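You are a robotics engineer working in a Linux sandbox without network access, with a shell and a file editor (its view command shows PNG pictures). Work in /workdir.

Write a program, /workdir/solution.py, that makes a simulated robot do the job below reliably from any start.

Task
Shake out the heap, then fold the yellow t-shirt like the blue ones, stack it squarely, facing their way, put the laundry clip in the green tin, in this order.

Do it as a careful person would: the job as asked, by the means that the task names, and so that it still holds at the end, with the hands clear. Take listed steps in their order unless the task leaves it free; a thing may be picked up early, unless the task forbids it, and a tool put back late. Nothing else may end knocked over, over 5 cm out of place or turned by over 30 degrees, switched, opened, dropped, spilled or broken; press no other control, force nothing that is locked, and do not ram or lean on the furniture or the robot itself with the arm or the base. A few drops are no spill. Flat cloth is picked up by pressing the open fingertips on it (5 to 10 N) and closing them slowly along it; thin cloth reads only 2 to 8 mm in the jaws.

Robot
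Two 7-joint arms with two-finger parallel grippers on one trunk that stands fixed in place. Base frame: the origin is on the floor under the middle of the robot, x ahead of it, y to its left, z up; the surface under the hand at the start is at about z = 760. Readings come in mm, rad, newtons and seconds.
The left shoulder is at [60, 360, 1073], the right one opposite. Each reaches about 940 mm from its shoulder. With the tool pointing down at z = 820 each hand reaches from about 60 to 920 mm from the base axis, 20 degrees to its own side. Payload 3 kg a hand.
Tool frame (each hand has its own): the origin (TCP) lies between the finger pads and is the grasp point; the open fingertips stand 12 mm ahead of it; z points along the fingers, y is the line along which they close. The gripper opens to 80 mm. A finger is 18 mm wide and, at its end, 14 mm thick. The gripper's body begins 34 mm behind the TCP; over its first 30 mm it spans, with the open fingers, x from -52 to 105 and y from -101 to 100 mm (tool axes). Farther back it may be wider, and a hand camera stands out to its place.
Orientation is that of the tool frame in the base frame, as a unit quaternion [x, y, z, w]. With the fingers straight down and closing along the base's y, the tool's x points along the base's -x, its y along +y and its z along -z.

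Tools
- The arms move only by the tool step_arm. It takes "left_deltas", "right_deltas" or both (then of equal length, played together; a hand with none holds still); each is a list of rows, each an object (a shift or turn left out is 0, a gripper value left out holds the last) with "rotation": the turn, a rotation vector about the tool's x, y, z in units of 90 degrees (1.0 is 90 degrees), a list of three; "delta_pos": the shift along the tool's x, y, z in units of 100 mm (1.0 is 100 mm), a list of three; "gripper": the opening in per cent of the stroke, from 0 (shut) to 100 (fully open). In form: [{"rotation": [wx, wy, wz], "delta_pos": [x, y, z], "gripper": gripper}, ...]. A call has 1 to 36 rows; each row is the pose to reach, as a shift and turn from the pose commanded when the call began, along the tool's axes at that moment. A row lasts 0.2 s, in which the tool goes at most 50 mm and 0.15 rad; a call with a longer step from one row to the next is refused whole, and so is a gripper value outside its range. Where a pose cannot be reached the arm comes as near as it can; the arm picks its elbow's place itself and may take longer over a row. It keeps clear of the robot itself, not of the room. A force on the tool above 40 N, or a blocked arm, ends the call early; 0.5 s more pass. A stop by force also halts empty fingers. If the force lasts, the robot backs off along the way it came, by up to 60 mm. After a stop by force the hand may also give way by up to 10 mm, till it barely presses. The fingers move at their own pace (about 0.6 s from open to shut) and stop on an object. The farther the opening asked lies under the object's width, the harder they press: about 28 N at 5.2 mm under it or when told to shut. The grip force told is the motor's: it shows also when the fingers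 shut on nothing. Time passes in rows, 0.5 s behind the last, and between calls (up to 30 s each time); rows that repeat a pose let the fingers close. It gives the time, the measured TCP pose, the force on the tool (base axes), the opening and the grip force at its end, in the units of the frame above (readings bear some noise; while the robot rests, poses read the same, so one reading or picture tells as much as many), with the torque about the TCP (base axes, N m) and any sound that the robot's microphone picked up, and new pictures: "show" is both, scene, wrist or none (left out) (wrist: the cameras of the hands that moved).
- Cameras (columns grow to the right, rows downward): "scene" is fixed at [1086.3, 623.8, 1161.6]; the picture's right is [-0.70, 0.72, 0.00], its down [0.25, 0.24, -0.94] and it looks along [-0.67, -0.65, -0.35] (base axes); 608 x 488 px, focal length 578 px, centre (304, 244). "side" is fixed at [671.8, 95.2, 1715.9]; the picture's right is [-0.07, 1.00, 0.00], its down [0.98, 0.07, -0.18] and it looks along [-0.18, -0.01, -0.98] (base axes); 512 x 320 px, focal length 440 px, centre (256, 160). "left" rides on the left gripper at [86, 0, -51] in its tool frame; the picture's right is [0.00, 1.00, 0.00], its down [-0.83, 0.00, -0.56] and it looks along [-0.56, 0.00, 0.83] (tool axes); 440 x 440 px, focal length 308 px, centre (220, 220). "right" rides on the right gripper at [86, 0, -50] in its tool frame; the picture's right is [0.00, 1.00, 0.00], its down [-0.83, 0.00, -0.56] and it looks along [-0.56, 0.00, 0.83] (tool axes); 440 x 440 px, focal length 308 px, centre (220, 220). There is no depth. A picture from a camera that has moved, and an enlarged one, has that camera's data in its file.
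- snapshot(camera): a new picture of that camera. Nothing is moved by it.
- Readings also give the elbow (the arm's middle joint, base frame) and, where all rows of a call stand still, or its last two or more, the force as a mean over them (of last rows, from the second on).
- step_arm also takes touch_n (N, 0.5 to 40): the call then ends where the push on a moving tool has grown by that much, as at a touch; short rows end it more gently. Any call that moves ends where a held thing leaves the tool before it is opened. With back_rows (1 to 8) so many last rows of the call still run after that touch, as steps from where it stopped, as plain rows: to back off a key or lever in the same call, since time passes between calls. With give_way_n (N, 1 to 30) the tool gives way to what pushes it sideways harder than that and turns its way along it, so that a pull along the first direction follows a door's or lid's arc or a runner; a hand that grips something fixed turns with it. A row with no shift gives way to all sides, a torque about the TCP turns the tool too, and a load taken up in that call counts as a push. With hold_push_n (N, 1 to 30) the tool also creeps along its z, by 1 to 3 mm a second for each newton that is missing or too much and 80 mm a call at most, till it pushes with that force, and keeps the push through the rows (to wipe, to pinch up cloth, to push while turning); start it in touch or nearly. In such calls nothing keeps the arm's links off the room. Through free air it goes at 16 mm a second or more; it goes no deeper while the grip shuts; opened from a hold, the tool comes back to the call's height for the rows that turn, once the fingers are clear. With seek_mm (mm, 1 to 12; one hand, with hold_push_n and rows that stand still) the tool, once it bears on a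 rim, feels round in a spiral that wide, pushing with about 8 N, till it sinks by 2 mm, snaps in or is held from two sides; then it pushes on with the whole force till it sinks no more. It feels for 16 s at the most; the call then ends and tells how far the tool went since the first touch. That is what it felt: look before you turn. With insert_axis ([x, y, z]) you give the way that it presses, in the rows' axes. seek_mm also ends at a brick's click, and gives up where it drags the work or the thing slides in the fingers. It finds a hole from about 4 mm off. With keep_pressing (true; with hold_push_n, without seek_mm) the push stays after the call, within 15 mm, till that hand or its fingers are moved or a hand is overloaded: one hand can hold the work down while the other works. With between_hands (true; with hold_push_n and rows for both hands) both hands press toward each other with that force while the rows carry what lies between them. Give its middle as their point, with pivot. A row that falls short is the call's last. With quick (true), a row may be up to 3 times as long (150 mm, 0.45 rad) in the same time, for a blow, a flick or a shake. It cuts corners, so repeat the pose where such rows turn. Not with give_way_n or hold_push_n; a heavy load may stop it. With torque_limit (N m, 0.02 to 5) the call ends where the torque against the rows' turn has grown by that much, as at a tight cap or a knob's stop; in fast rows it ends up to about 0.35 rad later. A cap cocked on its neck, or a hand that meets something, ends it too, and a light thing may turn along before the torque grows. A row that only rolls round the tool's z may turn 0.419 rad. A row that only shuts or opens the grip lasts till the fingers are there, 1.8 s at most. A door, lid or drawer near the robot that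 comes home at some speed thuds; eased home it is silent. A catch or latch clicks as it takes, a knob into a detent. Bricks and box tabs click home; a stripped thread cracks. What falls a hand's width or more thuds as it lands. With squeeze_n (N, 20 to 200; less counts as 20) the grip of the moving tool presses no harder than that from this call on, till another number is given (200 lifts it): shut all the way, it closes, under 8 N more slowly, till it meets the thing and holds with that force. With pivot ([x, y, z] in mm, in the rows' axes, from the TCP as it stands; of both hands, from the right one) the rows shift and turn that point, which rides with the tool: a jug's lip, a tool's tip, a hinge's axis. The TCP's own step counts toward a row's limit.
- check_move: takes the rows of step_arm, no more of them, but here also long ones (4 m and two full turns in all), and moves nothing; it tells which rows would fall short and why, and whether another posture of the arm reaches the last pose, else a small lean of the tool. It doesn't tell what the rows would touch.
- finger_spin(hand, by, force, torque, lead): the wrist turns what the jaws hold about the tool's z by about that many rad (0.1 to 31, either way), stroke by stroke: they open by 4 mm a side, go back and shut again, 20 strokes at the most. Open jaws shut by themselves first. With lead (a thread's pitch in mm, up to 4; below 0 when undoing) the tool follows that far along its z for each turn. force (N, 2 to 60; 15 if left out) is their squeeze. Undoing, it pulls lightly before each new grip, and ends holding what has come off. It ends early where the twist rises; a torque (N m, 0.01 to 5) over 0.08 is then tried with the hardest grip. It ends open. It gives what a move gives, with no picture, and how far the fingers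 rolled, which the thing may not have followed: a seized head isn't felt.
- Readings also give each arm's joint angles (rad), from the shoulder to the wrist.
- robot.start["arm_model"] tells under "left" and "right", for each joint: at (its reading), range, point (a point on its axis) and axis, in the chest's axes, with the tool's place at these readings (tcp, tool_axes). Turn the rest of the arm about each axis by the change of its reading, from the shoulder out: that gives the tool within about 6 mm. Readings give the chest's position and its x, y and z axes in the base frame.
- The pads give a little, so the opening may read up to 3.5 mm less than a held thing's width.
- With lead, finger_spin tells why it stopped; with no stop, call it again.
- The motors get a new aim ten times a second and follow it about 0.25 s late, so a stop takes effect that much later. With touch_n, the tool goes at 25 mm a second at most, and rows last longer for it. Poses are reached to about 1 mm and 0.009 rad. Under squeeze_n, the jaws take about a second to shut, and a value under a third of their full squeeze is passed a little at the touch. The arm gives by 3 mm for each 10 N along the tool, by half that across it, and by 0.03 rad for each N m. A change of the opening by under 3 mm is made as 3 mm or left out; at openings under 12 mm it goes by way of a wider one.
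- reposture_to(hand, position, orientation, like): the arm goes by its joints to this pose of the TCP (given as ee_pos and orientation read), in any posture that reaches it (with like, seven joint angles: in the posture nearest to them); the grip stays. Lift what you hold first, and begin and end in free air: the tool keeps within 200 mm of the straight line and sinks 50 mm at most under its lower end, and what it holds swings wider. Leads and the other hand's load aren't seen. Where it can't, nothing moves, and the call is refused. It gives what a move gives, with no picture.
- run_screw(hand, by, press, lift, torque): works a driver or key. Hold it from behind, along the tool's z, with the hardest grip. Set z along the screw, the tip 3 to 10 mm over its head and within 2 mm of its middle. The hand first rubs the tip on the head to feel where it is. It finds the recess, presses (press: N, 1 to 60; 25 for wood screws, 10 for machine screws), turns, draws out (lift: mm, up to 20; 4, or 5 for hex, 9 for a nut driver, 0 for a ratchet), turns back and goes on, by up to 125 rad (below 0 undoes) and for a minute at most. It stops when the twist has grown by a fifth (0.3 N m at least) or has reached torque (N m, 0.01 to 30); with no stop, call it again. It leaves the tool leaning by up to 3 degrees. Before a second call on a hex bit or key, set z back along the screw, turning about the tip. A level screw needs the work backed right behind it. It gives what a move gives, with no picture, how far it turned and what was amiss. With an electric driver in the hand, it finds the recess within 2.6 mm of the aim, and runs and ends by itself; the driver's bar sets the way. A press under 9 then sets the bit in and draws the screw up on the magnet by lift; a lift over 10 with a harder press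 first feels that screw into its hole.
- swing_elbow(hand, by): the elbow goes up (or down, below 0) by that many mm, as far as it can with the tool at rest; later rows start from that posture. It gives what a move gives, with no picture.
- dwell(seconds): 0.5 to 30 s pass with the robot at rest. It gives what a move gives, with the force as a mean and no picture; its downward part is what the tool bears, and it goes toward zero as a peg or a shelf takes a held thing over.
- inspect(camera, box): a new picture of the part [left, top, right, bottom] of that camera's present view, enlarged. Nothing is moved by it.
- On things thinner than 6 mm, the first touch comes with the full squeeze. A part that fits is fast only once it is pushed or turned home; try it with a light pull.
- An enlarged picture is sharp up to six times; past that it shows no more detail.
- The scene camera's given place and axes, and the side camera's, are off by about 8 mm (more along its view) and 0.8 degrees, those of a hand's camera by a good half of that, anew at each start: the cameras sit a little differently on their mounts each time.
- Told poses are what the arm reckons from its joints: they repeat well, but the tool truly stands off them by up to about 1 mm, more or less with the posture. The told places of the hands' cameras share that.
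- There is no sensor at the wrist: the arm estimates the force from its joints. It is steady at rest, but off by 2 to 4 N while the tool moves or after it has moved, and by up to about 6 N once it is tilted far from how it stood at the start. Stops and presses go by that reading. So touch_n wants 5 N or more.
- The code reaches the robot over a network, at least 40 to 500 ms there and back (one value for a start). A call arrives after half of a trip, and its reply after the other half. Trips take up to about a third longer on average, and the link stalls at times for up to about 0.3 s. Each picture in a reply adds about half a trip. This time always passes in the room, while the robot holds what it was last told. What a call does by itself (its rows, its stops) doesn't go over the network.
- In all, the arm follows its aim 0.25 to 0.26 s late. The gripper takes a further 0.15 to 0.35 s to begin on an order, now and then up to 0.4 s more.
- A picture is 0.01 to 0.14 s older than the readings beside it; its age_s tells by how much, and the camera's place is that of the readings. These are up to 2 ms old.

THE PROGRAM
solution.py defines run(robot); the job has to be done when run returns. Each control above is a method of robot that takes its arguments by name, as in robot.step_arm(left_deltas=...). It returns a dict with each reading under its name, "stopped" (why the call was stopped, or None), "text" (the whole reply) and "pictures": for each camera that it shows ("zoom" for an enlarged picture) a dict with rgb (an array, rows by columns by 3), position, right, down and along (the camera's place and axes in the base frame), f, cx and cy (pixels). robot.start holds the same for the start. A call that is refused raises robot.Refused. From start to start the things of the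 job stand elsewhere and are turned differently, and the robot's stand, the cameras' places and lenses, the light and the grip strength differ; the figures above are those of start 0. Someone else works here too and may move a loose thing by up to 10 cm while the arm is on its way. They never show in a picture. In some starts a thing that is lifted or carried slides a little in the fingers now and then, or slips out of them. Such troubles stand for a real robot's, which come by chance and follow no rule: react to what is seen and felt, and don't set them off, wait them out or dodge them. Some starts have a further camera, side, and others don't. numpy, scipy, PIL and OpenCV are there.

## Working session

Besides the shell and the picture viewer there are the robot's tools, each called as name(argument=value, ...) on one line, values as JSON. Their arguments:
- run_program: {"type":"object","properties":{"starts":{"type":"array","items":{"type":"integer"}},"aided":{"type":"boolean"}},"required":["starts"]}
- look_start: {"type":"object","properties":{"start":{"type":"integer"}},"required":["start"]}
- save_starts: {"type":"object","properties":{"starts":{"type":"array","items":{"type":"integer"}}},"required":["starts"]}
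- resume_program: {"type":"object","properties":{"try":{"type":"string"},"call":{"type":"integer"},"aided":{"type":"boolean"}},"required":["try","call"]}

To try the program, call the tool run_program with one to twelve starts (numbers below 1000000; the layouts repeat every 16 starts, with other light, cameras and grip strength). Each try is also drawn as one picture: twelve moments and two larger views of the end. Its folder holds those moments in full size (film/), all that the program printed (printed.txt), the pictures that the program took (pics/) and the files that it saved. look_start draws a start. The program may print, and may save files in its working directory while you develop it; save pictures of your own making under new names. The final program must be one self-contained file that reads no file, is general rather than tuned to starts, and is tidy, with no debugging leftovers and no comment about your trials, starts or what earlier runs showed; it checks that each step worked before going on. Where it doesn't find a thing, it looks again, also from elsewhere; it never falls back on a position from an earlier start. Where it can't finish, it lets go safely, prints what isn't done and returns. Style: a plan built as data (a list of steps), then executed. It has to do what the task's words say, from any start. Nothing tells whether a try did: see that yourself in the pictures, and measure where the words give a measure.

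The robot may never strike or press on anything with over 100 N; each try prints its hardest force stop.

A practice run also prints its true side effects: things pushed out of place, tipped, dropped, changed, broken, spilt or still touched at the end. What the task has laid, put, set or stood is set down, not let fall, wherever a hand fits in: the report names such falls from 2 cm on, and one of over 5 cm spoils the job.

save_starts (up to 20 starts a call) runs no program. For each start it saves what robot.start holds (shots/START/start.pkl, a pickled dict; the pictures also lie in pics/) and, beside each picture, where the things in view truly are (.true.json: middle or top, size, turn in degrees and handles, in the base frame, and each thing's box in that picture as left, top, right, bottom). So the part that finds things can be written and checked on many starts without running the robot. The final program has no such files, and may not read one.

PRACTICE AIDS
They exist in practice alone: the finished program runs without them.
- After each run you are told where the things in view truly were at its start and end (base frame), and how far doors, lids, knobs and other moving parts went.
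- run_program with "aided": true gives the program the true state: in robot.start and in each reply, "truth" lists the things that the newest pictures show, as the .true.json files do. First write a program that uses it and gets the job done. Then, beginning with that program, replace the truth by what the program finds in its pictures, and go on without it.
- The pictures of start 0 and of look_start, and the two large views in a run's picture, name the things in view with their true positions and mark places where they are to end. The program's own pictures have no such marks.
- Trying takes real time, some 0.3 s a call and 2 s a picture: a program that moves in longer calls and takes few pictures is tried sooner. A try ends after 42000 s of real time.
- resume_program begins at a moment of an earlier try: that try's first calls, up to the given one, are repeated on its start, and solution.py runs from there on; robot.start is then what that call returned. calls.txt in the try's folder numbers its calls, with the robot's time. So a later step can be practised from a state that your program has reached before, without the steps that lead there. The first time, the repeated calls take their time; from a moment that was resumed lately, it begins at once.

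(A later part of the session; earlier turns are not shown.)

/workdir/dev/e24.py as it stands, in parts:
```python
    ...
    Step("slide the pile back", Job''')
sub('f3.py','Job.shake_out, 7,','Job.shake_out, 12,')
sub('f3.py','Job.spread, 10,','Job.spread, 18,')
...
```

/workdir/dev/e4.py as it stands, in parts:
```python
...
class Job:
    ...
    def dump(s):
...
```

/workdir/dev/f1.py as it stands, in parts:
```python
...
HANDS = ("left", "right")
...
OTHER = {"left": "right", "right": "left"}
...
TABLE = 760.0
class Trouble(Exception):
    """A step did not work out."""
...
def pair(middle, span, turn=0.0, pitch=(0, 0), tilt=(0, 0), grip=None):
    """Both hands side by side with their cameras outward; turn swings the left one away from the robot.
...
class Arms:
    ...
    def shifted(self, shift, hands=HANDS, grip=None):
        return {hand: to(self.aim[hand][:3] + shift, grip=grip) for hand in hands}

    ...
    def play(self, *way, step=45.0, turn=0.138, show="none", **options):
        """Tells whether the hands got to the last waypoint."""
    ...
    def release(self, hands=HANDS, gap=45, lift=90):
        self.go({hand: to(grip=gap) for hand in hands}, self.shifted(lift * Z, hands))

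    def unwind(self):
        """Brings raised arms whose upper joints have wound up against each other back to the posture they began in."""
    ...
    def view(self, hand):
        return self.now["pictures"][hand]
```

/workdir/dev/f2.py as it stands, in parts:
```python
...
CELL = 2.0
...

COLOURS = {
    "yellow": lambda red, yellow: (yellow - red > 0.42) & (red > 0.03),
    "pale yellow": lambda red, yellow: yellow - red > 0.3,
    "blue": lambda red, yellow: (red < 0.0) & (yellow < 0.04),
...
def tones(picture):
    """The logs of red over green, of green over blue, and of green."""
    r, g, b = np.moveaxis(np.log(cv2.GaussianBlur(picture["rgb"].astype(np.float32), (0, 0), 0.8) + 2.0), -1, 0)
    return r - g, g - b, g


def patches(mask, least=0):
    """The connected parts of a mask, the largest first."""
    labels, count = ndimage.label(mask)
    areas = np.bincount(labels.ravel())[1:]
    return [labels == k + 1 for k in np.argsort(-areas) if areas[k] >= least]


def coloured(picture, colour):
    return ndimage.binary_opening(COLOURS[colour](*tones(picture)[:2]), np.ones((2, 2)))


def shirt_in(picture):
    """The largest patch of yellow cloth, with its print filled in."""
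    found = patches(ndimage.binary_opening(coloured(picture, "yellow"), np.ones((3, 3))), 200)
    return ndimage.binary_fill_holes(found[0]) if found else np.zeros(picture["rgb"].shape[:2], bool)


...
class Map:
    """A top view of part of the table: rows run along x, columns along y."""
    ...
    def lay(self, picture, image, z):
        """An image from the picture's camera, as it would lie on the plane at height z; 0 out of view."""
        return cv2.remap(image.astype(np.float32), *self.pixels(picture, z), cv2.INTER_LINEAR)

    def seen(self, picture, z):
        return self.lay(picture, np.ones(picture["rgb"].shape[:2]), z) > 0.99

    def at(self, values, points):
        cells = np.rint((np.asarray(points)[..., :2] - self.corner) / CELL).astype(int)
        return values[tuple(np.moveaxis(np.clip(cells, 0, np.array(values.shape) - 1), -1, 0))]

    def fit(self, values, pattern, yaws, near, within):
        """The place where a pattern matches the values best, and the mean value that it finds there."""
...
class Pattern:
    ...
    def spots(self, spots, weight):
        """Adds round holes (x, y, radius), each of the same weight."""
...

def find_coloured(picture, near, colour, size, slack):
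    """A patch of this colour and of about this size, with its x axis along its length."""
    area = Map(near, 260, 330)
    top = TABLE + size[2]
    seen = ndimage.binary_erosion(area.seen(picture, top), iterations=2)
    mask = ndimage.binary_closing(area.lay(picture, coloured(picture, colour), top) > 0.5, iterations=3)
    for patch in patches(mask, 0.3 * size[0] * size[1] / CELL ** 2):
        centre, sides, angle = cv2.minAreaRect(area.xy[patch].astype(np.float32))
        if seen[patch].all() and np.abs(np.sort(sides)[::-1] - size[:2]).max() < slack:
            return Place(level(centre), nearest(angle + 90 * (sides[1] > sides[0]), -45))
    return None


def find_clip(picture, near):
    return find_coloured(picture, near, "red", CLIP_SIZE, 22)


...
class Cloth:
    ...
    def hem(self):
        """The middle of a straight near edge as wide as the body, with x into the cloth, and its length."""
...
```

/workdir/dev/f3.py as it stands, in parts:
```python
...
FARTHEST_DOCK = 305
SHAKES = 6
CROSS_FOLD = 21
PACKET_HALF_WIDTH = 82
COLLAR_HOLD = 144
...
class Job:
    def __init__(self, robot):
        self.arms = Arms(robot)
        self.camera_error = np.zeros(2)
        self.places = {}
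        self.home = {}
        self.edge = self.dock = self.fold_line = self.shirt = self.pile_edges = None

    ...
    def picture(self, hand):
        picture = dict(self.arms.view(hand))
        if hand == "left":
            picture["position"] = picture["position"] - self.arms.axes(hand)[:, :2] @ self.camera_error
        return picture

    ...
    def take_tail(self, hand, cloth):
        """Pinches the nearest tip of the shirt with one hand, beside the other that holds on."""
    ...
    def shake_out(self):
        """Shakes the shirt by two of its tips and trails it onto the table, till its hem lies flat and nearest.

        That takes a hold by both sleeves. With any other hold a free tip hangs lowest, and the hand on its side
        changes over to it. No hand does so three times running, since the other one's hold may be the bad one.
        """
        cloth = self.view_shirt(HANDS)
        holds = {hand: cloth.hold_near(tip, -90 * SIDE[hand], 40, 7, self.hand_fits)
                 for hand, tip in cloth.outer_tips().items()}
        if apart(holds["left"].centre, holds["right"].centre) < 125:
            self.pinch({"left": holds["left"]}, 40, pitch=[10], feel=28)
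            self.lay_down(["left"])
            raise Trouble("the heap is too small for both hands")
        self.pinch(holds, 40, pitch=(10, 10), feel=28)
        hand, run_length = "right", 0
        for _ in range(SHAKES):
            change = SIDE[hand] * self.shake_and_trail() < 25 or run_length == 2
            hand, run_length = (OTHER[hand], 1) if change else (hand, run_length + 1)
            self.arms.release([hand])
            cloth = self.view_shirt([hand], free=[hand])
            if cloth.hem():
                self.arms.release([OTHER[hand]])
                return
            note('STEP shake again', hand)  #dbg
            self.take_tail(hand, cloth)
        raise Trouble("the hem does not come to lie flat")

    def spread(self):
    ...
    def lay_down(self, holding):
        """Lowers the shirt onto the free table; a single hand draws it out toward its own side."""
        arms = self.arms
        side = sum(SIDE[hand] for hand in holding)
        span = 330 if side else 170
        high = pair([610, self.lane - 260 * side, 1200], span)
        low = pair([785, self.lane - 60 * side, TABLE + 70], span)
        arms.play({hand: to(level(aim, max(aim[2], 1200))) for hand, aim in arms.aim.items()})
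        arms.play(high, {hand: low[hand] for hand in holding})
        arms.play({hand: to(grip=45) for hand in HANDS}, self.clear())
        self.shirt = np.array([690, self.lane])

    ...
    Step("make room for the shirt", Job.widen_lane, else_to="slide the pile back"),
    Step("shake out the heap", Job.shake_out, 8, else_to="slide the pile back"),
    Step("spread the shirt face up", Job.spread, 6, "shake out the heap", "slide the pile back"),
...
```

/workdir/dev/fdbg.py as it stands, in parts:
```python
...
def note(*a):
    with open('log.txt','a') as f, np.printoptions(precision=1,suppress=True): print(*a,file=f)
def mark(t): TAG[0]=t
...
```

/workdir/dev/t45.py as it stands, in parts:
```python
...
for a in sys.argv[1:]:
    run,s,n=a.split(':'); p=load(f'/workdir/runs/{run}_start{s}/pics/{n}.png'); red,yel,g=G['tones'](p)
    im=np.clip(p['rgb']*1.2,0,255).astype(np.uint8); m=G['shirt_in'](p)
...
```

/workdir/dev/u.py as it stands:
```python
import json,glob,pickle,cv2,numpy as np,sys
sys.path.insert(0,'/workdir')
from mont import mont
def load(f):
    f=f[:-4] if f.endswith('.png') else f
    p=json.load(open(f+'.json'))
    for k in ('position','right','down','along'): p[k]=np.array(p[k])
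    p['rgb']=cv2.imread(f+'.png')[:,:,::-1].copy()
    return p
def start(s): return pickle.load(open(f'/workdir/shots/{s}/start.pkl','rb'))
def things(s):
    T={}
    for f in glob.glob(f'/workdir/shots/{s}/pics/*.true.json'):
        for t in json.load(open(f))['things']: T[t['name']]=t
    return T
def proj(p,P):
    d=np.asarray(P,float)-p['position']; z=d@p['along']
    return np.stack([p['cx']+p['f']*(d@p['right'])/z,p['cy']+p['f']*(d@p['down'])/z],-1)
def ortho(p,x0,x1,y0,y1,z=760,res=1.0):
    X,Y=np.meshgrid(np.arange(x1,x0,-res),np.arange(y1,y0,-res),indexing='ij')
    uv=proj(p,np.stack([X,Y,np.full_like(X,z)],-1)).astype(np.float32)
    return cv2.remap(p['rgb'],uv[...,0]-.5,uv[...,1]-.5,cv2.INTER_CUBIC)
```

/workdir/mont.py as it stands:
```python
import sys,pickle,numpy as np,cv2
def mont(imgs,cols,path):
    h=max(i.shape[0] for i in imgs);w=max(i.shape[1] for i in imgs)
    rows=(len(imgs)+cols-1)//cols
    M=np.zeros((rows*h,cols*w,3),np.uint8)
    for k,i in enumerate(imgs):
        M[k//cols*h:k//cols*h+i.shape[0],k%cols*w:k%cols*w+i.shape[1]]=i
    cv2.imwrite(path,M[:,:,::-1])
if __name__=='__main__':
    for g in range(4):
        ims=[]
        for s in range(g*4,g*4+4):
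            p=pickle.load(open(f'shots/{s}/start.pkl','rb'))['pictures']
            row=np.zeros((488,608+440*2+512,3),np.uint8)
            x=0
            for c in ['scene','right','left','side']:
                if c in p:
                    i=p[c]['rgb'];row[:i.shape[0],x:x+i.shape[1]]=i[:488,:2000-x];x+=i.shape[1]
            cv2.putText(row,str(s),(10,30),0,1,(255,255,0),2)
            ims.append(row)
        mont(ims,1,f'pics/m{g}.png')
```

View /workdir/pics/a.png

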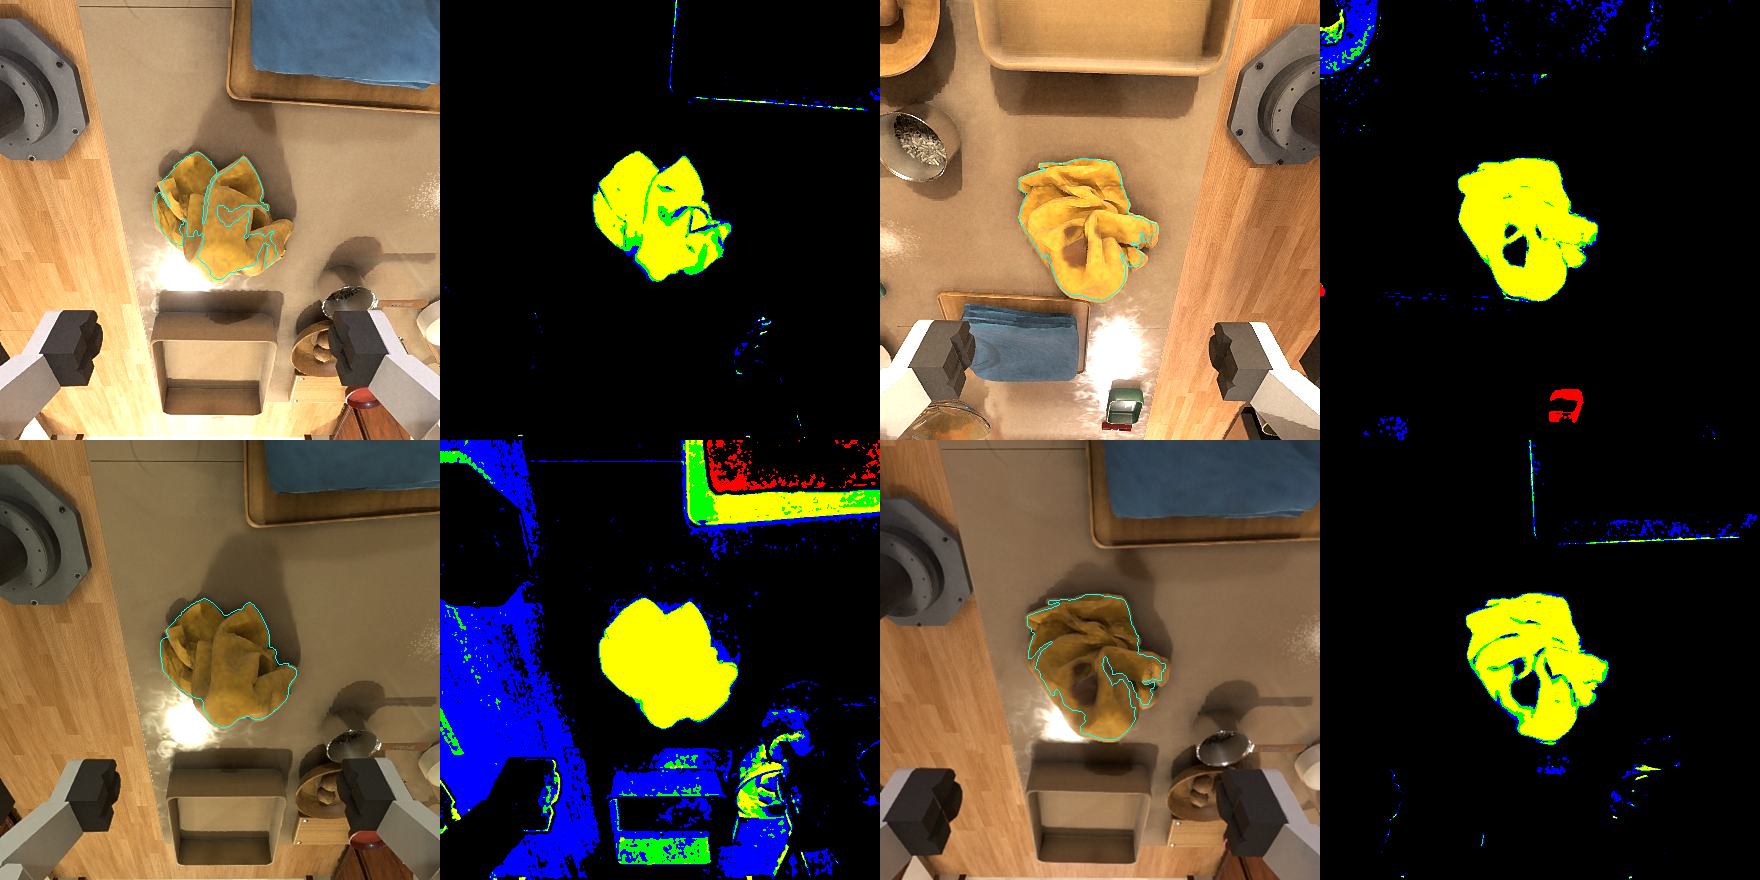

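```bash
cd /workdir/dev && cp f2.py f2_029.py && cp f3.py f3_029.py && python3 - <<'E'
def sub(f,a,b):
    s=open(f).read(); assert s.count(a)==1,(f,a,s.count(a)); open(f,'w').write(s.replace(a,b))
sub('f2.py','''COLOURS = {
''','''TABLE_TONES = (0.225, 0.315)
COLOURS = {
''')
sub('f2.py','''    found = patches(ndimage.binary_opening(coloured(picture, "yellow"), np.ones((3, 3))), 200)
''','''    cloth = ndimage.binary_opening(coloured(picture, "yellow"), np.ones((3, 3)))
    creases = ndimage.binary_closing(cloth, iterations=5) & coloured(picture, "pale yellow")
    found = patches(cloth | creases, 200)
''')
sub('f2.py','''def find_coloured(picture''','''def white_balance(picture):
    """The gains of red, green and blue that take the camera's colour cast off the table ahead of it."""
    area = Map(picture["position"] + 260 * X, 120, 400)
    red, yellow = (area.lay(picture, tone, TABLE)[area.seen(picture, TABLE)] for tone in tones(picture)[:2])
    brown = (red > 0.03) & (red < 0.45) & (yellow > 0.05) & (yellow < 0.6)
    if brown.sum() < 2000:
        return np.ones(3)
    cast = np.percentile([red[brown], yellow[brown]], 20, axis=1) - TABLE_TONES
    return np.exp([-cast[0], 0, cast[1]])


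def find_coloured(picture''')
sub('f3.py','''        self.camera_error = np.zeros(2)
''','''        self.gains = {hand: white_balance(self.arms.view(hand)) for hand in HANDS}
        self.camera_error = np.zeros(2)
''')
sub('f3.py','''        picture = dict(self.arms.view(hand))
''','''        picture = dict(self.arms.view(hand))
        picture["rgb"] = np.where(picture["rgb"] < 250, picture["rgb"] * self.gains[hand], picture["rgb"])
''')
E
cat > t46.py <<'E'
# old against new vision on all pictures of a run
from u import *
from multiprocessing import Pool
O={}; exec(open('final_029.py').read(),O)
N={}; exec(open('f1.py').read()+''.join(l for l in open('f2.py') if '#dbg' not in l),N)
def paw(G,c):
    return c.map.fit(c.values,G['Pattern'](70).spots(G['PAW'],1.0),[y+t for y in(0,90,180) for t in range(-30,31,10)],c.points.mean(0),220)[1]
def one(r):
    out=[]; gains={h:N['white_balance'](load(r+f'/pics/000_{h}.png')) for h in('left','right')}
    for f in sorted(glob.glob(r+'/pics/*_left.png')+glob.glob(r+'/pics/*_right.png'))[2:]:
        p=load(f); h=f.split('_')[-1][:-4]; q=dict(p); q['rgb']=np.where(p['rgb']<250,p['rgb']*gains[h],p['rgb']); n=f.split('/')[-1][:5]
        if abs(p['right'][0])>.99 and 1110<p['position'][2]<1140:
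            v=[]
            for G,x in((O,p),(N,q)):
                c=G['Cloth']([x],[690,p['position'][1]-251*np.sign(p['right'][0])],764,553,0)
                v.append((len(c.points)*4/1000,bool(c.hem()),paw(G,c)) if len(c.points) else (0,False,0))
            out.append(('over',n,*v))
        elif p['along'][2]<-.995 and h=='left':
            v=[]
            for G,x in((O,p),(N,q)):
                c=G['Cloth']([x],p['position'],822,553,0); pl=G['find_pile'](x,p['position'])
                v.append((len(c.points)*4/1000,pl and np.r_[pl.centre[:2],pl.yaw]))
            out.append(('pile',n,*v))
        elif abs(p['right'][0])>.8 and p['position'][2]<1010 and len(glob.glob(f.rsplit('_',1)[0]+'_*t.png'))==2 and p['position'][0]>740:
            out.append(('spots',n,O['print_spots'](p),N['print_spots'](q)))
        elif h=='left':
            t=(780-p['position'][2])/p['along'][2]; near=p['position']+t*p['along']
            for k in('clip','tin','pile'):
                a,b=[G['find_'+k](x,near) for G,x in((O,p),(N,q))]
                if a or b: out.append((k,n,*[x and np.r_[x.centre[:2],x.yaw] for x in(a,b)]) if k!='pile' else ('pile2',n,*[x and np.r_[x.centre[:2],x.yaw] for x in(a,b)]))
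    return r,gains,out
if __name__=='__main__':
    cv2.setNumThreads(1)
    R=Pool(8).map(one,[r for a in sys.argv[1:] for r in sorted(glob.glob(f'/workdir/runs/{a}_start*'))],1); pickle.dump(R,open('reg.pkl','wb'))
E
nproc; time python3 t46.py 026 029
```

```text
2
real	1m47.189s
user	3m20.735s
sys	0m2.173s
```

```bash
cd /workdir/dev && cat > t47.py <<'E'
from u import *
R=pickle.load(open('reg.pkl','rb')); np.set_printoptions(precision=1,suppress=True)
P=[];D={}
for r,g,out in R:
    s=r.split('/')[-1]
    for k,n,a,b in out:
        if k=='over':
            P.append((a[2],b[2],a[0],b[0]))
            if a[1]!=b[1] or abs(a[0]-b[0])>4 or ((a[2]>.75)!=(b[2]>.75)): print(s,k,n,'%.0f %s %.2f'%a,'| %.0f %s %.2f'%b)
        elif k=='spots':
            if a!=b: print(s,k,n,a,b)
            D.setdefault(k,[]).append(0)
        elif k=='pile':
            if abs(a[0]-b[0])>1: print(s,k,n,'%.1f %.1f'%(a[0],b[0]))
            if (a[1] is None)!=(b[1] is None): print(s,k,n,a,b)
        else:
            if (a is None)!=(b is None): print(s,k,n,a,b)
            else: D.setdefault(k,[]).append(np.abs(a-b).max())
for k,v in D.items(): print(k,len(v),np.percentile(v,[50,90,100]))
P=np.array(P)
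for j in(0,1): print(np.histogram(P[:,j],np.arange(.2,1.05,.05))[0])
E
python3 t47.py
```

```text
026_start54 over 043_l 24 False 0.41 | 29 False 0.32
026_start54 pile 112_l 37.1 39.7
026_start54 pile 127_l 37.8 40.2
026_start55 over 031_l 25 False 0.39 | 31 False 0.30
026_start55 spots 041_l 0 1
026_start55 over 061_l 102 False 0.87 | 107 False 0.87
026_start57 pile2 013_l [751.5 220.6 -90. ] None
026_start57 over 048_r 58 True 0.74 | 58 True 0.76
026_start57 spots 059_l 2 5
026_start60 clip 012_l None [619.2 256.1 -82.9]
026_start60 pile2 013_l [783.6 264.1 -90. ] None
026_start60 over 048_r 84 True 0.74 | 84 True 0.78
026_start61 over 024_l 24 False 0.36 | 30 False 0.28
026_start63 over 047_r 80 True 0.76 | 79 True 0.72
029_start65 pile 094_l 34.6 35.6
029_start65 over 158_l 92 True 0.35 | 97 True 0.28
029_start68 over 023_l 24 False 0.36 | 29 False 0.27
029_start70 spots 043_l 1 0
029_start72 over 023_l 22 False 0.38 | 26 False 0.32
029_start72 over 050_l 76 True 0.65 | 78 False 0.66
029_start72 spots 093_l 1 2
029_start72 over 107_l 40 False 0.39 | 45 False 0.47
029_start72 spots 216_r 1 0
029_start72 spots 248_l 0 1
029_start72 over 262_r 31 True 0.28 | 33 False 0.28
029_start72 over 277_l 27 False 0.29 | 32 False 0.30
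029_start72 over 314_l 36 True 0.30 | 38 False 0.29
029_start75 spots 033_l 0 1
029_start75 spots 048_l 1 5
029_start75 over 052_l 102 False 0.73 | 100 False 0.97
029_start75 over 054_l 104 False 0.73 | 101 False 0.96
029_start75 over 057_l 104 False 0.74 | 101 False 0.96
029_start75 spots 092_l 1 5
029_start75 over 098_l 112 False 0.71 | 108 False 0.98
029_start75 spots 119_l 1 0
029_start75 spots 154_l 1 5
029_start75 over 157_l 98 False 0.74 | 95 False 0.99
029_start75 over 160_l 99 False 0.74 | 95 False 0.95
029_start75 over 162_l 99 False 0.70 | 96 False 0.93
029_start75 spots 192_l 1 5
029_start75 pile 231_l 35.2 33.5
029_start75 pile 245_l 36.0 34.2
029_start78 over 023_l 25 False 0.34 | 29 False 0.28
029_start78 spots 048_r 3 4
029_start79 over 050_r 88 True 0.74 | 88 True 0.75
029_start79 over 053_r 89 True 0.75 | 89 True 0.77
029_start79 over 113_l 62 False 0.75 | 62 False 0.75
clip 335 [ 0.   2.6 14.3]
tin 269 [0.2 0.7 3. ]
pile2 187 [0.2 1.3 5.8]
spots 176 [0. 0. 0.]
[24 37 44 14 13 14  7  8  5  8 18 26 40 42 48 37]
[23 47 40  8 14 11  9  7  4  8  9 21 28 48 57 50]
```

```bash
cd /workdir/dev && cat > t48.py <<'E'
from u import *
O={}; exec(open('final_029.py').read(),O)
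N={}; exec(open('f1.py').read()+''.join(l for l in open('f2.py') if '#dbg' not in l),N)
ims=[]
for a in sys.argv[1:]:
    run,s,n=a.split(':'); r=f'/workdir/runs/{run}_start{s}/pics/'; p=load(r+n+'.png'); g=N['white_balance'](load(r+'000_'+n.split('_')[1]))
    q=dict(p); q['rgb']=np.where(p['rgb']<250,p['rgb']*g,p['rgb']); im=np.clip(q['rgb']*1.2,0,255).astype(np.uint8)
    for m,col in((N['shirt_in'](q),(255,0,255)),(O['shirt_in'](p),(0,255,255))):
        c,_=cv2.findContours(m.astype(np.uint8),cv2.RETR_EXTERNAL,cv2.CHAIN_APPROX_NONE); cv2.drawContours(im,c,-1,col,1)
    cv2.putText(im,a,(5,15),0,.5,(255,255,255),1); ims.append(im)
mont(ims,4,'/workdir/pics/a.png')
E
python3 t48.py 029:65:158_left 026:55:061_left 026:54:112_left 029:72:050_left 029:72:023_left 029:75:245_left 029:65:094_left 029:72:277_left
python3 - <<'E'
import pickle,numpy as np
np.set_printoptions(precision=1,suppress=True)
for r,g,out in pickle.load(open('/workdir/dev/reg.pkl','rb')):
    for k,n,a,b in out:
        if k in('clip','tin') and a is not None and b is not None and np.abs(a-b).max()>2.9: print(r[-11:],k,n,a,b,np.log(g['left']).round(2)*100)
E
```

```text
026_start52 clip 001_l [587.1 379.7  14. ] [585.3 383.6  21.8] [2. 0. 2.]
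026_start52 clip 005_l [586.1 381.3  18.4] [585.3 382.8  21.8] [2. 0. 2.]
026_start52 clip 006_l [585.8 382.5  18.4] [585.7 380.8  14.5] [2. 0. 2.]
026_start52 clip 007_l [586.  383.2  18.4] [585.1 385.1  21.8] [2. 0. 2.]
026_start52 clip 008_l [604.4 393.2  16.7] [604.4 392.5  13.4] [2. 0. 2.]
026_start52 clip 014_l [604.  399.5  21.4] [604.4 398.1  18.4] [2. 0. 2.]
026_start52 clip 016_l [585.8 378.1  14. ] [585.3 381.   18.4] [2. 0. 2.]
026_start54 clip 161_l [637.  356.8 -78.7] [639.  357.5 -81.9] [ 1.  0. -7.]
026_start55 clip 001_l [610.  397.1 -77.1] [615.1 398.6 -68.5] [-1.  0. -6.]
026_start55 clip 002_l [613.3 397.4 -71.6] [610.4 397.2 -76. ] [-1.  0. -6.]
026_start55 clip 006_l [608.1 387.2 -81.9] [614.  389.9 -67.6] [-1.  0. -6.]
026_start55 clip 007_l [612.4 398.6 -71.6] [614.4 399.8 -67.9] [-1.  0. -6.]
026_start57 clip 001_l [591.  190.8 -86.4] [596.1 192.4 -77.1] [ 9.  0. -4.]
026_start57 clip 005_l [594.3 192.8 -76.8] [588.6 191.7 -86.4] [ 9.  0. -4.]
026_start57 clip 013_l [592.1 190.6 -78.7] [587.7 190.1 -86.2] [ 9.  0. -4.]
026_start57 clip 015_l [606.  196.6 -77.1] [600.7 196.3 -86.2] [ 9.  0. -4.]
026_start58 clip 003_l [637.5 335.3  30.7] [636.  337.1  26.6] [-0.  0.  2.]
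026_start58 clip 006_l [638.7 345.9  22.4] [639.2 343.9  26.6] [-0.  0.  2.]
026_start60 clip 009_l [620.8 238.6 -84.8] [623.1 238.  -90. ] [ 4.  0. -2.]
026_start61 clip 007_l [ 635.5  362.8 -102.5] [ 639.5  361.9 -108.4] [-3.  0. -2.]
029_start65 clip 002_l [631.9 348.6 -56.3] [630.3 347.4 -53.1] [-1.  0. -5.]
029_start65 clip 003_l [632.1 347.3 -56.3] [630.3 345.5 -52.3] [-1.  0. -5.]
029_start65 clip 014_l [631.  349.1 -56.3] [629.1 348.  -53.1] [-1.  0. -5.]
029_start65 clip 250_l [635.5 710.9  -5.2] [635.9 707.8   0. ] [-1.  0. -5.]
029_start65 clip 251_l [637.4 711.8  -7.4] [636.9 707.6   0. ] [-1.  0. -5.]
029_start66 clip 001_l [597.6 375.8 -24.3] [596.  372.7 -18.4] [-1.  0. -2.]
029_start72 tin 418_l [615.8 408.6 -93. ] [616.8 409.1 -90. ] [ 5.  0. -7.]
029_start74 clip 005_l [636.6 343.1  26.6] [636.1 344.7  23.4] [ 4.  0. -4.]
029_start75 clip 001_l [654.4 258.6 -63.4] [657.8 259.8 -56.8] [5. 0. 6.]
029_start75 clip 006_l [649.6 260.5 -63.4] [651.5 261.5 -59. ] [5. 0. 6.]
029_start75 clip 014_l [655.3 252.  -56.3] [653.9 250.8 -60.3] [5. 0. 6.]
```

View /workdir/pics/a.png

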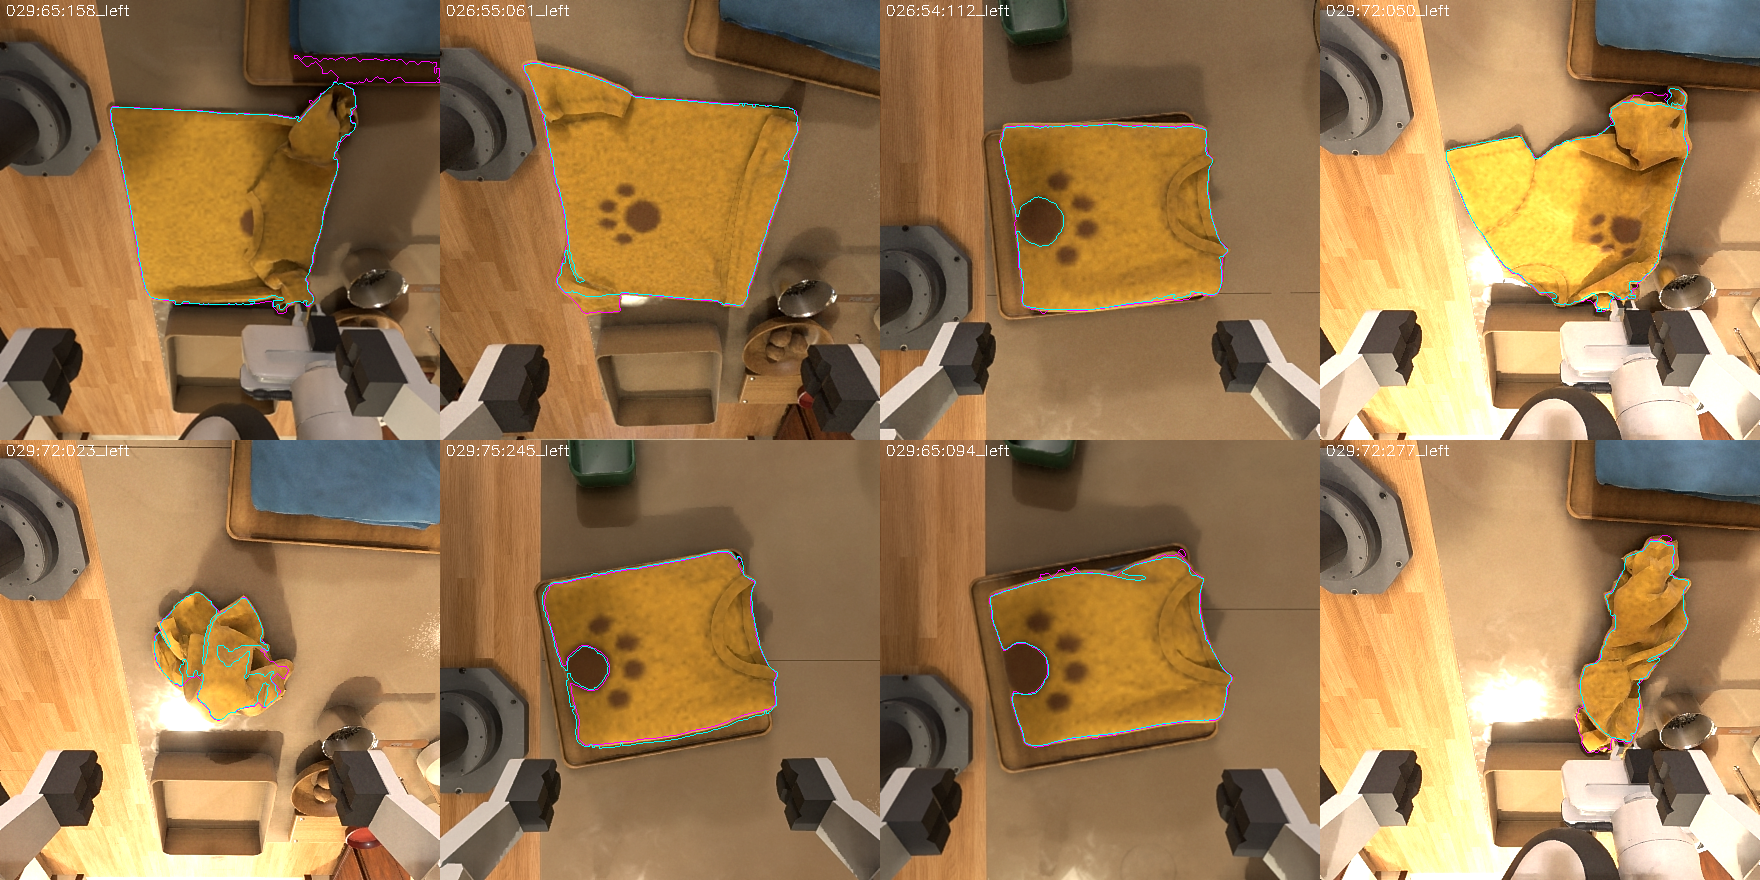

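```bash
cd /workdir/dev && cat > t49.py <<'E'
from u import *
import matplotlib; 
E
cat > t49.py <<'E'
from u import *
N={}; exec(open('f1.py').read()+''.join(l for l in open('f2.py') if '#dbg' not in l),N); nd=N['ndimage']
def bal(a):
    run,s,n=a.split(':'); r=f'/workdir/runs/{run}_start{s}/pics/'; p=load(r+n+'.png'); g=N['white_balance'](load(r+'000_'+n.split('_')[1]))
    q=dict(p); q['rgb']=np.where(p['rgb']<250,p['rgb']*g,p['rgb']); return p,q
if __name__=='__main__':
    p,q=bal('029:65:158_left'); red,yel,g=N['tones'](q)
    pc=lambda v:np.percentile(v,[1,10,50,90,99]).round(2)
    for name,sl in(('rim',np.s_[62:80,300:430]),('shirt',np.s_[130:280,150:230]),('shade',np.s_[170:250,275:310]),('sleeve',np.s_[95:125,330:352])):
        print(name,pc(red[sl]),pc(yel[sl]),pc((yel-red)[sl]),pc(np.exp(g[sl])))
    # shirt's red over many starts
    for r in sorted(glob.glob('/workdir/runs/029_start*')):
        s=r.split('start')[1]; F=[f for f in sorted(glob.glob(r+'/pics/*_left.png')) if abs(load(f)['right'][0])>.99 and 1110<load(f)['position'][2]<1140][0]
        p,q=bal(f'029:{s}:'+F.split('/')[-1][:-4]); red,yel,g=N['tones'](q); m=nd.binary_erosion(N['shirt_in'](q)&N['coloured'](q,'yellow'),iterations=1)
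        t=(yel-red>.3)&(red>.03)&~nd.binary_dilation(N['shirt_in'](q),iterations=6)
        print(s,'shirt red',pc(red[m]),'other pale',t.sum(),pc(red[t]) if t.any() else '','deep',(t&(yel-red>.42)).sum())
    ims=[]
    for a in '026:57:015_left 026:55:007_left 029:65:250_left 029:75:014_left 026:52:016_left 026:54:161_left'.split():
        p,q=bal(a); m=N['patches'](N['coloured'](q,'red')); pl=N['find_clip'](q,q['position']+(776-q['position'][2])/q['along'][2]*q['along'])
        u,v=np.rint(proj(q,pl.at(0,0,776))).astype(int); red,yel,g=N['tones'](q)
        def cut(im): return cv2.resize(np.pad(im,((50,50),(50,50),(0,0)))[v:v+100,u:u+100],(290,290),interpolation=cv2.INTER_NEAREST)
        k=np.zeros_like(p['rgb']); k[(red>.3)&(red-yel>.15)]=(0,0,255); k[(red>.4)&(red-yel>.2)]=(0,255,0); k[N['coloured'](q,'red')]=(255,255,0)
        ims+=[cut(np.clip(q['rgb']*1.2,0,255).astype(np.uint8)),cut(k)]
    mont(ims,6,'/workdir/pics/a.png')
E
python3 t49.py
```

```text
rim [0.48 0.5  0.53 0.58 0.63] [0.85 0.9  0.97 1.04 1.11] [0.29 0.36 0.44 0.5  0.57] [14.84 18.57 25.37 28.2  29.64]
shirt [0.32 0.33 0.34 0.35 0.38] [1.01 1.04 1.08 1.11 1.14] [0.68 0.7  0.74 0.77 0.78] [ 85.44 110.11 119.83 125.91 131.08]
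shade [0.36 0.37 0.38 0.41 0.46] [1.06 1.11 1.15 1.24 1.43] [0.68 0.73 0.77 0.83 0.98] [52.21 65.06 74.74 79.27 81.69]
sleeve [0.32 0.34 0.41 0.71 1.05] [0.62 0.75 1.06 1.44 1.94] [-0.12  0.33  0.59  0.93  1.35] [ 5.56 13.72 45.15 74.88 78.84]
65 shirt red [0.31 0.34 0.38 0.43 0.54] other pale 2312 [0.34 0.38 0.42 0.56 0.68] deep 337
66 shirt red [0.32 0.34 0.37 0.4  0.5 ] other pale 4193 [0.35 0.38 0.42 0.54 0.71] deep 618
67 shirt red [0.33 0.35 0.37 0.4  0.5 ] other pale 5378 [0.36 0.38 0.43 0.56 0.77] deep 873
68 shirt red [0.31 0.34 0.36 0.39 0.48] other pale 3230 [0.34 0.37 0.41 0.57 0.7 ] deep 491
69 shirt red [0.32 0.33 0.36 0.42 0.54] other pale 3633 [0.31 0.35 0.41 0.55 0.75] deep 554
70 shirt red [0.32 0.34 0.37 0.45 0.54] other pale 5143 [0.41 0.43 0.45 0.55 0.67] deep 569
71 shirt red [0.32 0.34 0.36 0.39 0.48] other pale 2379 [0.37 0.39 0.43 0.54 0.8 ] deep 422
72 shirt red [0.29 0.33 0.37 0.42 0.48] other pale 644 [0.26 0.33 0.49 0.59 0.93] deep 120
74 shirt red [0.33 0.35 0.39 0.45 0.57] other pale 3968 [0.32 0.36 0.42 0.55 0.72] deep 661
75 shirt red [0.32 0.34 0.36 0.39 0.47] other pale 5864 [0.29 0.37 0.41 0.51 0.7 ] deep 1050
78 shirt red [0.31 0.34 0.37 0.4  0.47] other pale 2689 [0.32 0.38 0.42 0.55 0.66] deep 423
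79 shirt red [0.33 0.35 0.37 0.43 0.54] other pale 3325 [0.35 0.4  0.46 0.6  0.75] deep 1058
```

View /workdir/pics/a.png

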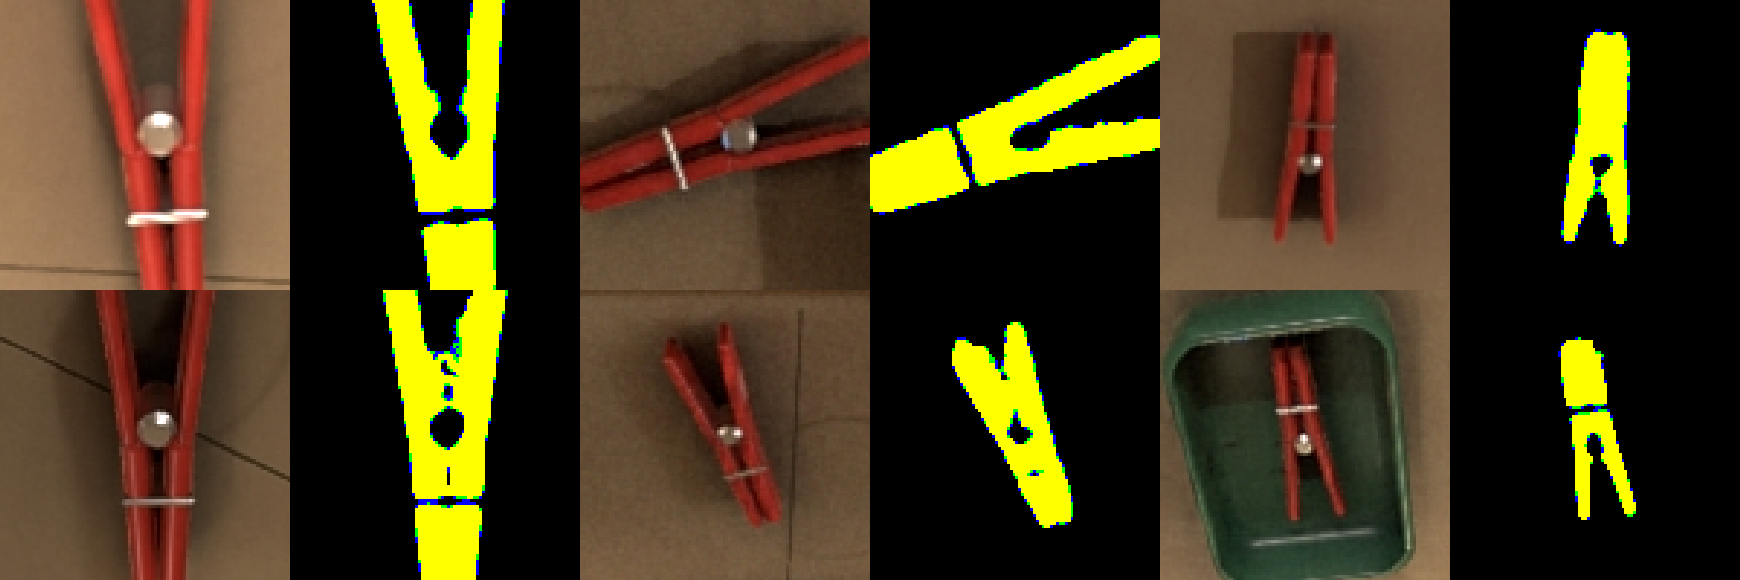

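```bash
cd /workdir/dev && python3 - <<'E'
def sub(f,a,b):
    s=open(f).read(); assert s.count(a)==1,(f,a,s.count(a)); open(f,'w').write(s.replace(a,b))
sub('f2.py','''(yellow - red > 0.42) & (red > 0.03),''','''(yellow - red > 0.42) & (yellow > 2 * red) & (red > 0.03),''')
sub('f2.py','''"pale yellow": lambda red, yellow: yellow - red > 0.3,''','''"pale yellow": lambda red, yellow: (yellow - red > 0.3) & (yellow > 1.9 * red),''')
sub('f3.py','''        changes over to it. No hand does so three times running, since the other one's hold may be the bad one.
''','''        changes over to it. No hand does so three times running, since the other one's hold may be the bad one.
        A shirt that covers little of the table is twisted, and has to hang from one hand to unwind.
''')
sub('f3.py','''        for _ in range(SHAKES):
''','''        for shake in range(1, SHAKES + 1):
''')
sub('f3.py','''            if cloth.hem():
                self.arms.release([OTHER[hand]])
                return
            note('STEP shake again', hand)  #dbg
            self.take_tail(hand, cloth)
        raise Trouble("the hem does not come to lie flat")
''','''            twisted = len(cloth.points) * CELL ** 2 < LEAST_COVER
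            twisted = twisted or forced(self, shake)  #dbg
            if cloth.hem() and not twisted:
                self.arms.release([OTHER[hand]])
                return
            if twisted or shake == SHAKES:
                self.lay_down([OTHER[hand]])
                raise Trouble("the hem does not come to lie flat")
            note('STEP shake again', hand)  #dbg
            self.take_tail(hand, cloth)
''')
sub('f3.py','''SHAKES = 6
''','''SHAKES = 6
LEAST_COVER = 45000
''')
sub('f3.py','''        """Lowers the shirt onto the free table; a single hand draws it out toward its own side."""
''','''        """Lowers the shirt onto the free table; a single hand shakes it loose and draws it out toward its own side."""
''')
sub('f3.py','''        high = pair([610, self.lane - 260 * side, 1200], span)
''','''        high = pair([610, self.lane - 260 * side, 1290 if side else 1200], span)
''')
sub('f3.py','''        arms.play(high, {hand: low[hand] for hand in holding})
''','''        arms.play(high)
        if side:
            mark('loose!')  #dbg
            arms.play(*[arms.shifted(-80 * k * Z, holding) for k in [1, 0] * 3 + [0] * 5],
                      step=140, turn=0.43, quick=True)
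        mark('lowered!')  #dbg
        arms.play({hand: low[hand] for hand in holding})
''')
sub('f3.py','''Job.shake_out, 8,''','''Job.shake_out, 12,''')
open('fdbg.py','a').write('''def forced(job,shake): return False
''')
sub('t46.py',"""out.append(('spots',n,O['print_spots'](p),N['print_spots'](q)))""","""y=np.mean([load(e)['position'][1] for e in glob.glob(f.rsplit('_',1)[0]+'_*t.png')])
            out.append(('spots',n,*[(G['print_spots'](x),bool(G['hangs_across']([x],(578,y-110),(578,y+110)))) for G,x in((O,p),(N,q))]))""")
E
time python3 t46.py 026 029 && python3 t47.py && python3 t48.py 029:65:158_left 026:55:061_left 029:65:023_left 029:72:050_left 029:72:023_left 029:75:245_left 029:65:094_left 029:72:277_left
```

```text
026_start52 pile 110_l 47.1 45.1
026_start52 pile 125_l 47.7 45.6
026_start54 over 043_l 24 False 0.41 | 29 False 0.33
026_start54 pile 127_l 37.8 40.1
026_start55 over 031_l 25 False 0.39 | 31 False 0.30
026_start55 spots 041_l (np.int64(0), False) (np.int64(1), False)
026_start55 over 061_l 102 False 0.87 | 107 False 0.88
026_start57 pile2 013_l [751.5 220.6 -90. ] None
026_start57 over 048_r 58 True 0.74 | 58 True 0.76
026_start57 spots 059_l (np.int64(2), False) (np.int64(5), False)
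026_start60 clip 012_l None [619.2 256.1 -82.9]
026_start60 pile2 013_l [783.6 264.1 -90. ] None
026_start60 over 048_r 84 True 0.74 | 84 True 0.79
026_start60 pile 102_l 43.2 41.4
026_start61 over 024_l 24 False 0.36 | 30 False 0.28
026_start63 over 047_r 80 True 0.76 | 79 True 0.72
029_start68 over 023_l 24 False 0.36 | 29 False 0.27
029_start70 spots 043_l (np.int64(1), True) (np.int64(0), True)
029_start72 over 023_l 22 False 0.38 | 26 False 0.32
029_start72 over 050_l 76 True 0.65 | 78 False 0.65
029_start72 spots 093_l (np.int64(1), False) (np.int64(2), False)
029_start72 over 107_l 40 False 0.39 | 45 False 0.47
029_start72 spots 216_r (np.int64(1), False) (np.int64(0), False)
029_start72 spots 248_l (np.int64(0), False) (np.int64(1), False)
029_start72 over 262_r 31 True 0.28 | 33 False 0.28
029_start72 over 277_l 27 False 0.29 | 32 False 0.31
029_start72 over 314_l 36 True 0.30 | 38 False 0.29
029_start75 spots 033_l (np.int64(0), False) (np.int64(1), False)
029_start75 spots 048_l (np.int64(1), False) (np.int64(5), False)
029_start75 over 052_l 102 False 0.73 | 100 False 0.97
029_start75 over 054_l 104 False 0.73 | 101 False 0.96
029_start75 over 057_l 104 False 0.74 | 101 False 0.96
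029_start75 over 083_l 103 True 0.31 | 96 True 0.21
029_start75 spots 092_l (np.int64(1), False) (np.int64(5), False)
029_start75 over 098_l 112 False 0.71 | 108 False 0.98
029_start75 spots 119_l (np.int64(1), False) (np.int64(0), False)
029_start75 over 122_l 98 False 0.32 | 92 False 0.34
029_start75 spots 154_l (np.int64(1), False) (np.int64(5), False)
029_start75 over 157_l 98 False 0.74 | 95 False 0.99
029_start75 over 160_l 99 False 0.74 | 95 False 0.96
029_start75 over 162_l 99 False 0.70 | 96 False 0.94
029_start75 spots 192_l (np.int64(1), False) (np.int64(5), False)
029_start75 pile 231_l 35.2 33.5
029_start75 pile 245_l 36.0 34.1
029_start78 over 023_l 25 False 0.34 | 29 False 0.28
029_start78 spots 048_r (np.int64(3), False) (np.int64(4), False)
029_start79 over 050_r 88 True 0.74 | 88 True 0.77
029_start79 over 053_r 89 True 0.75 | 89 True 0.81
029_start79 over 113_l 62 False 0.75 | 62 False 0.76
clip 335 [ 0.   2.6 14.3]
tin 269 [0.2 0.7 3. ]
pile2 187 [0.2 1.3 5.8]
spots 176 [0. 0. 0.]
[24 37 44 14 13 14  7  8  5  8 18 26 40 42 48 37]
[24 46 37  9 13 11  7  6  8  6 13 16 28 47 59 54]
real	1m45.717s
user	3m18.372s
sys	0m2.019s
```

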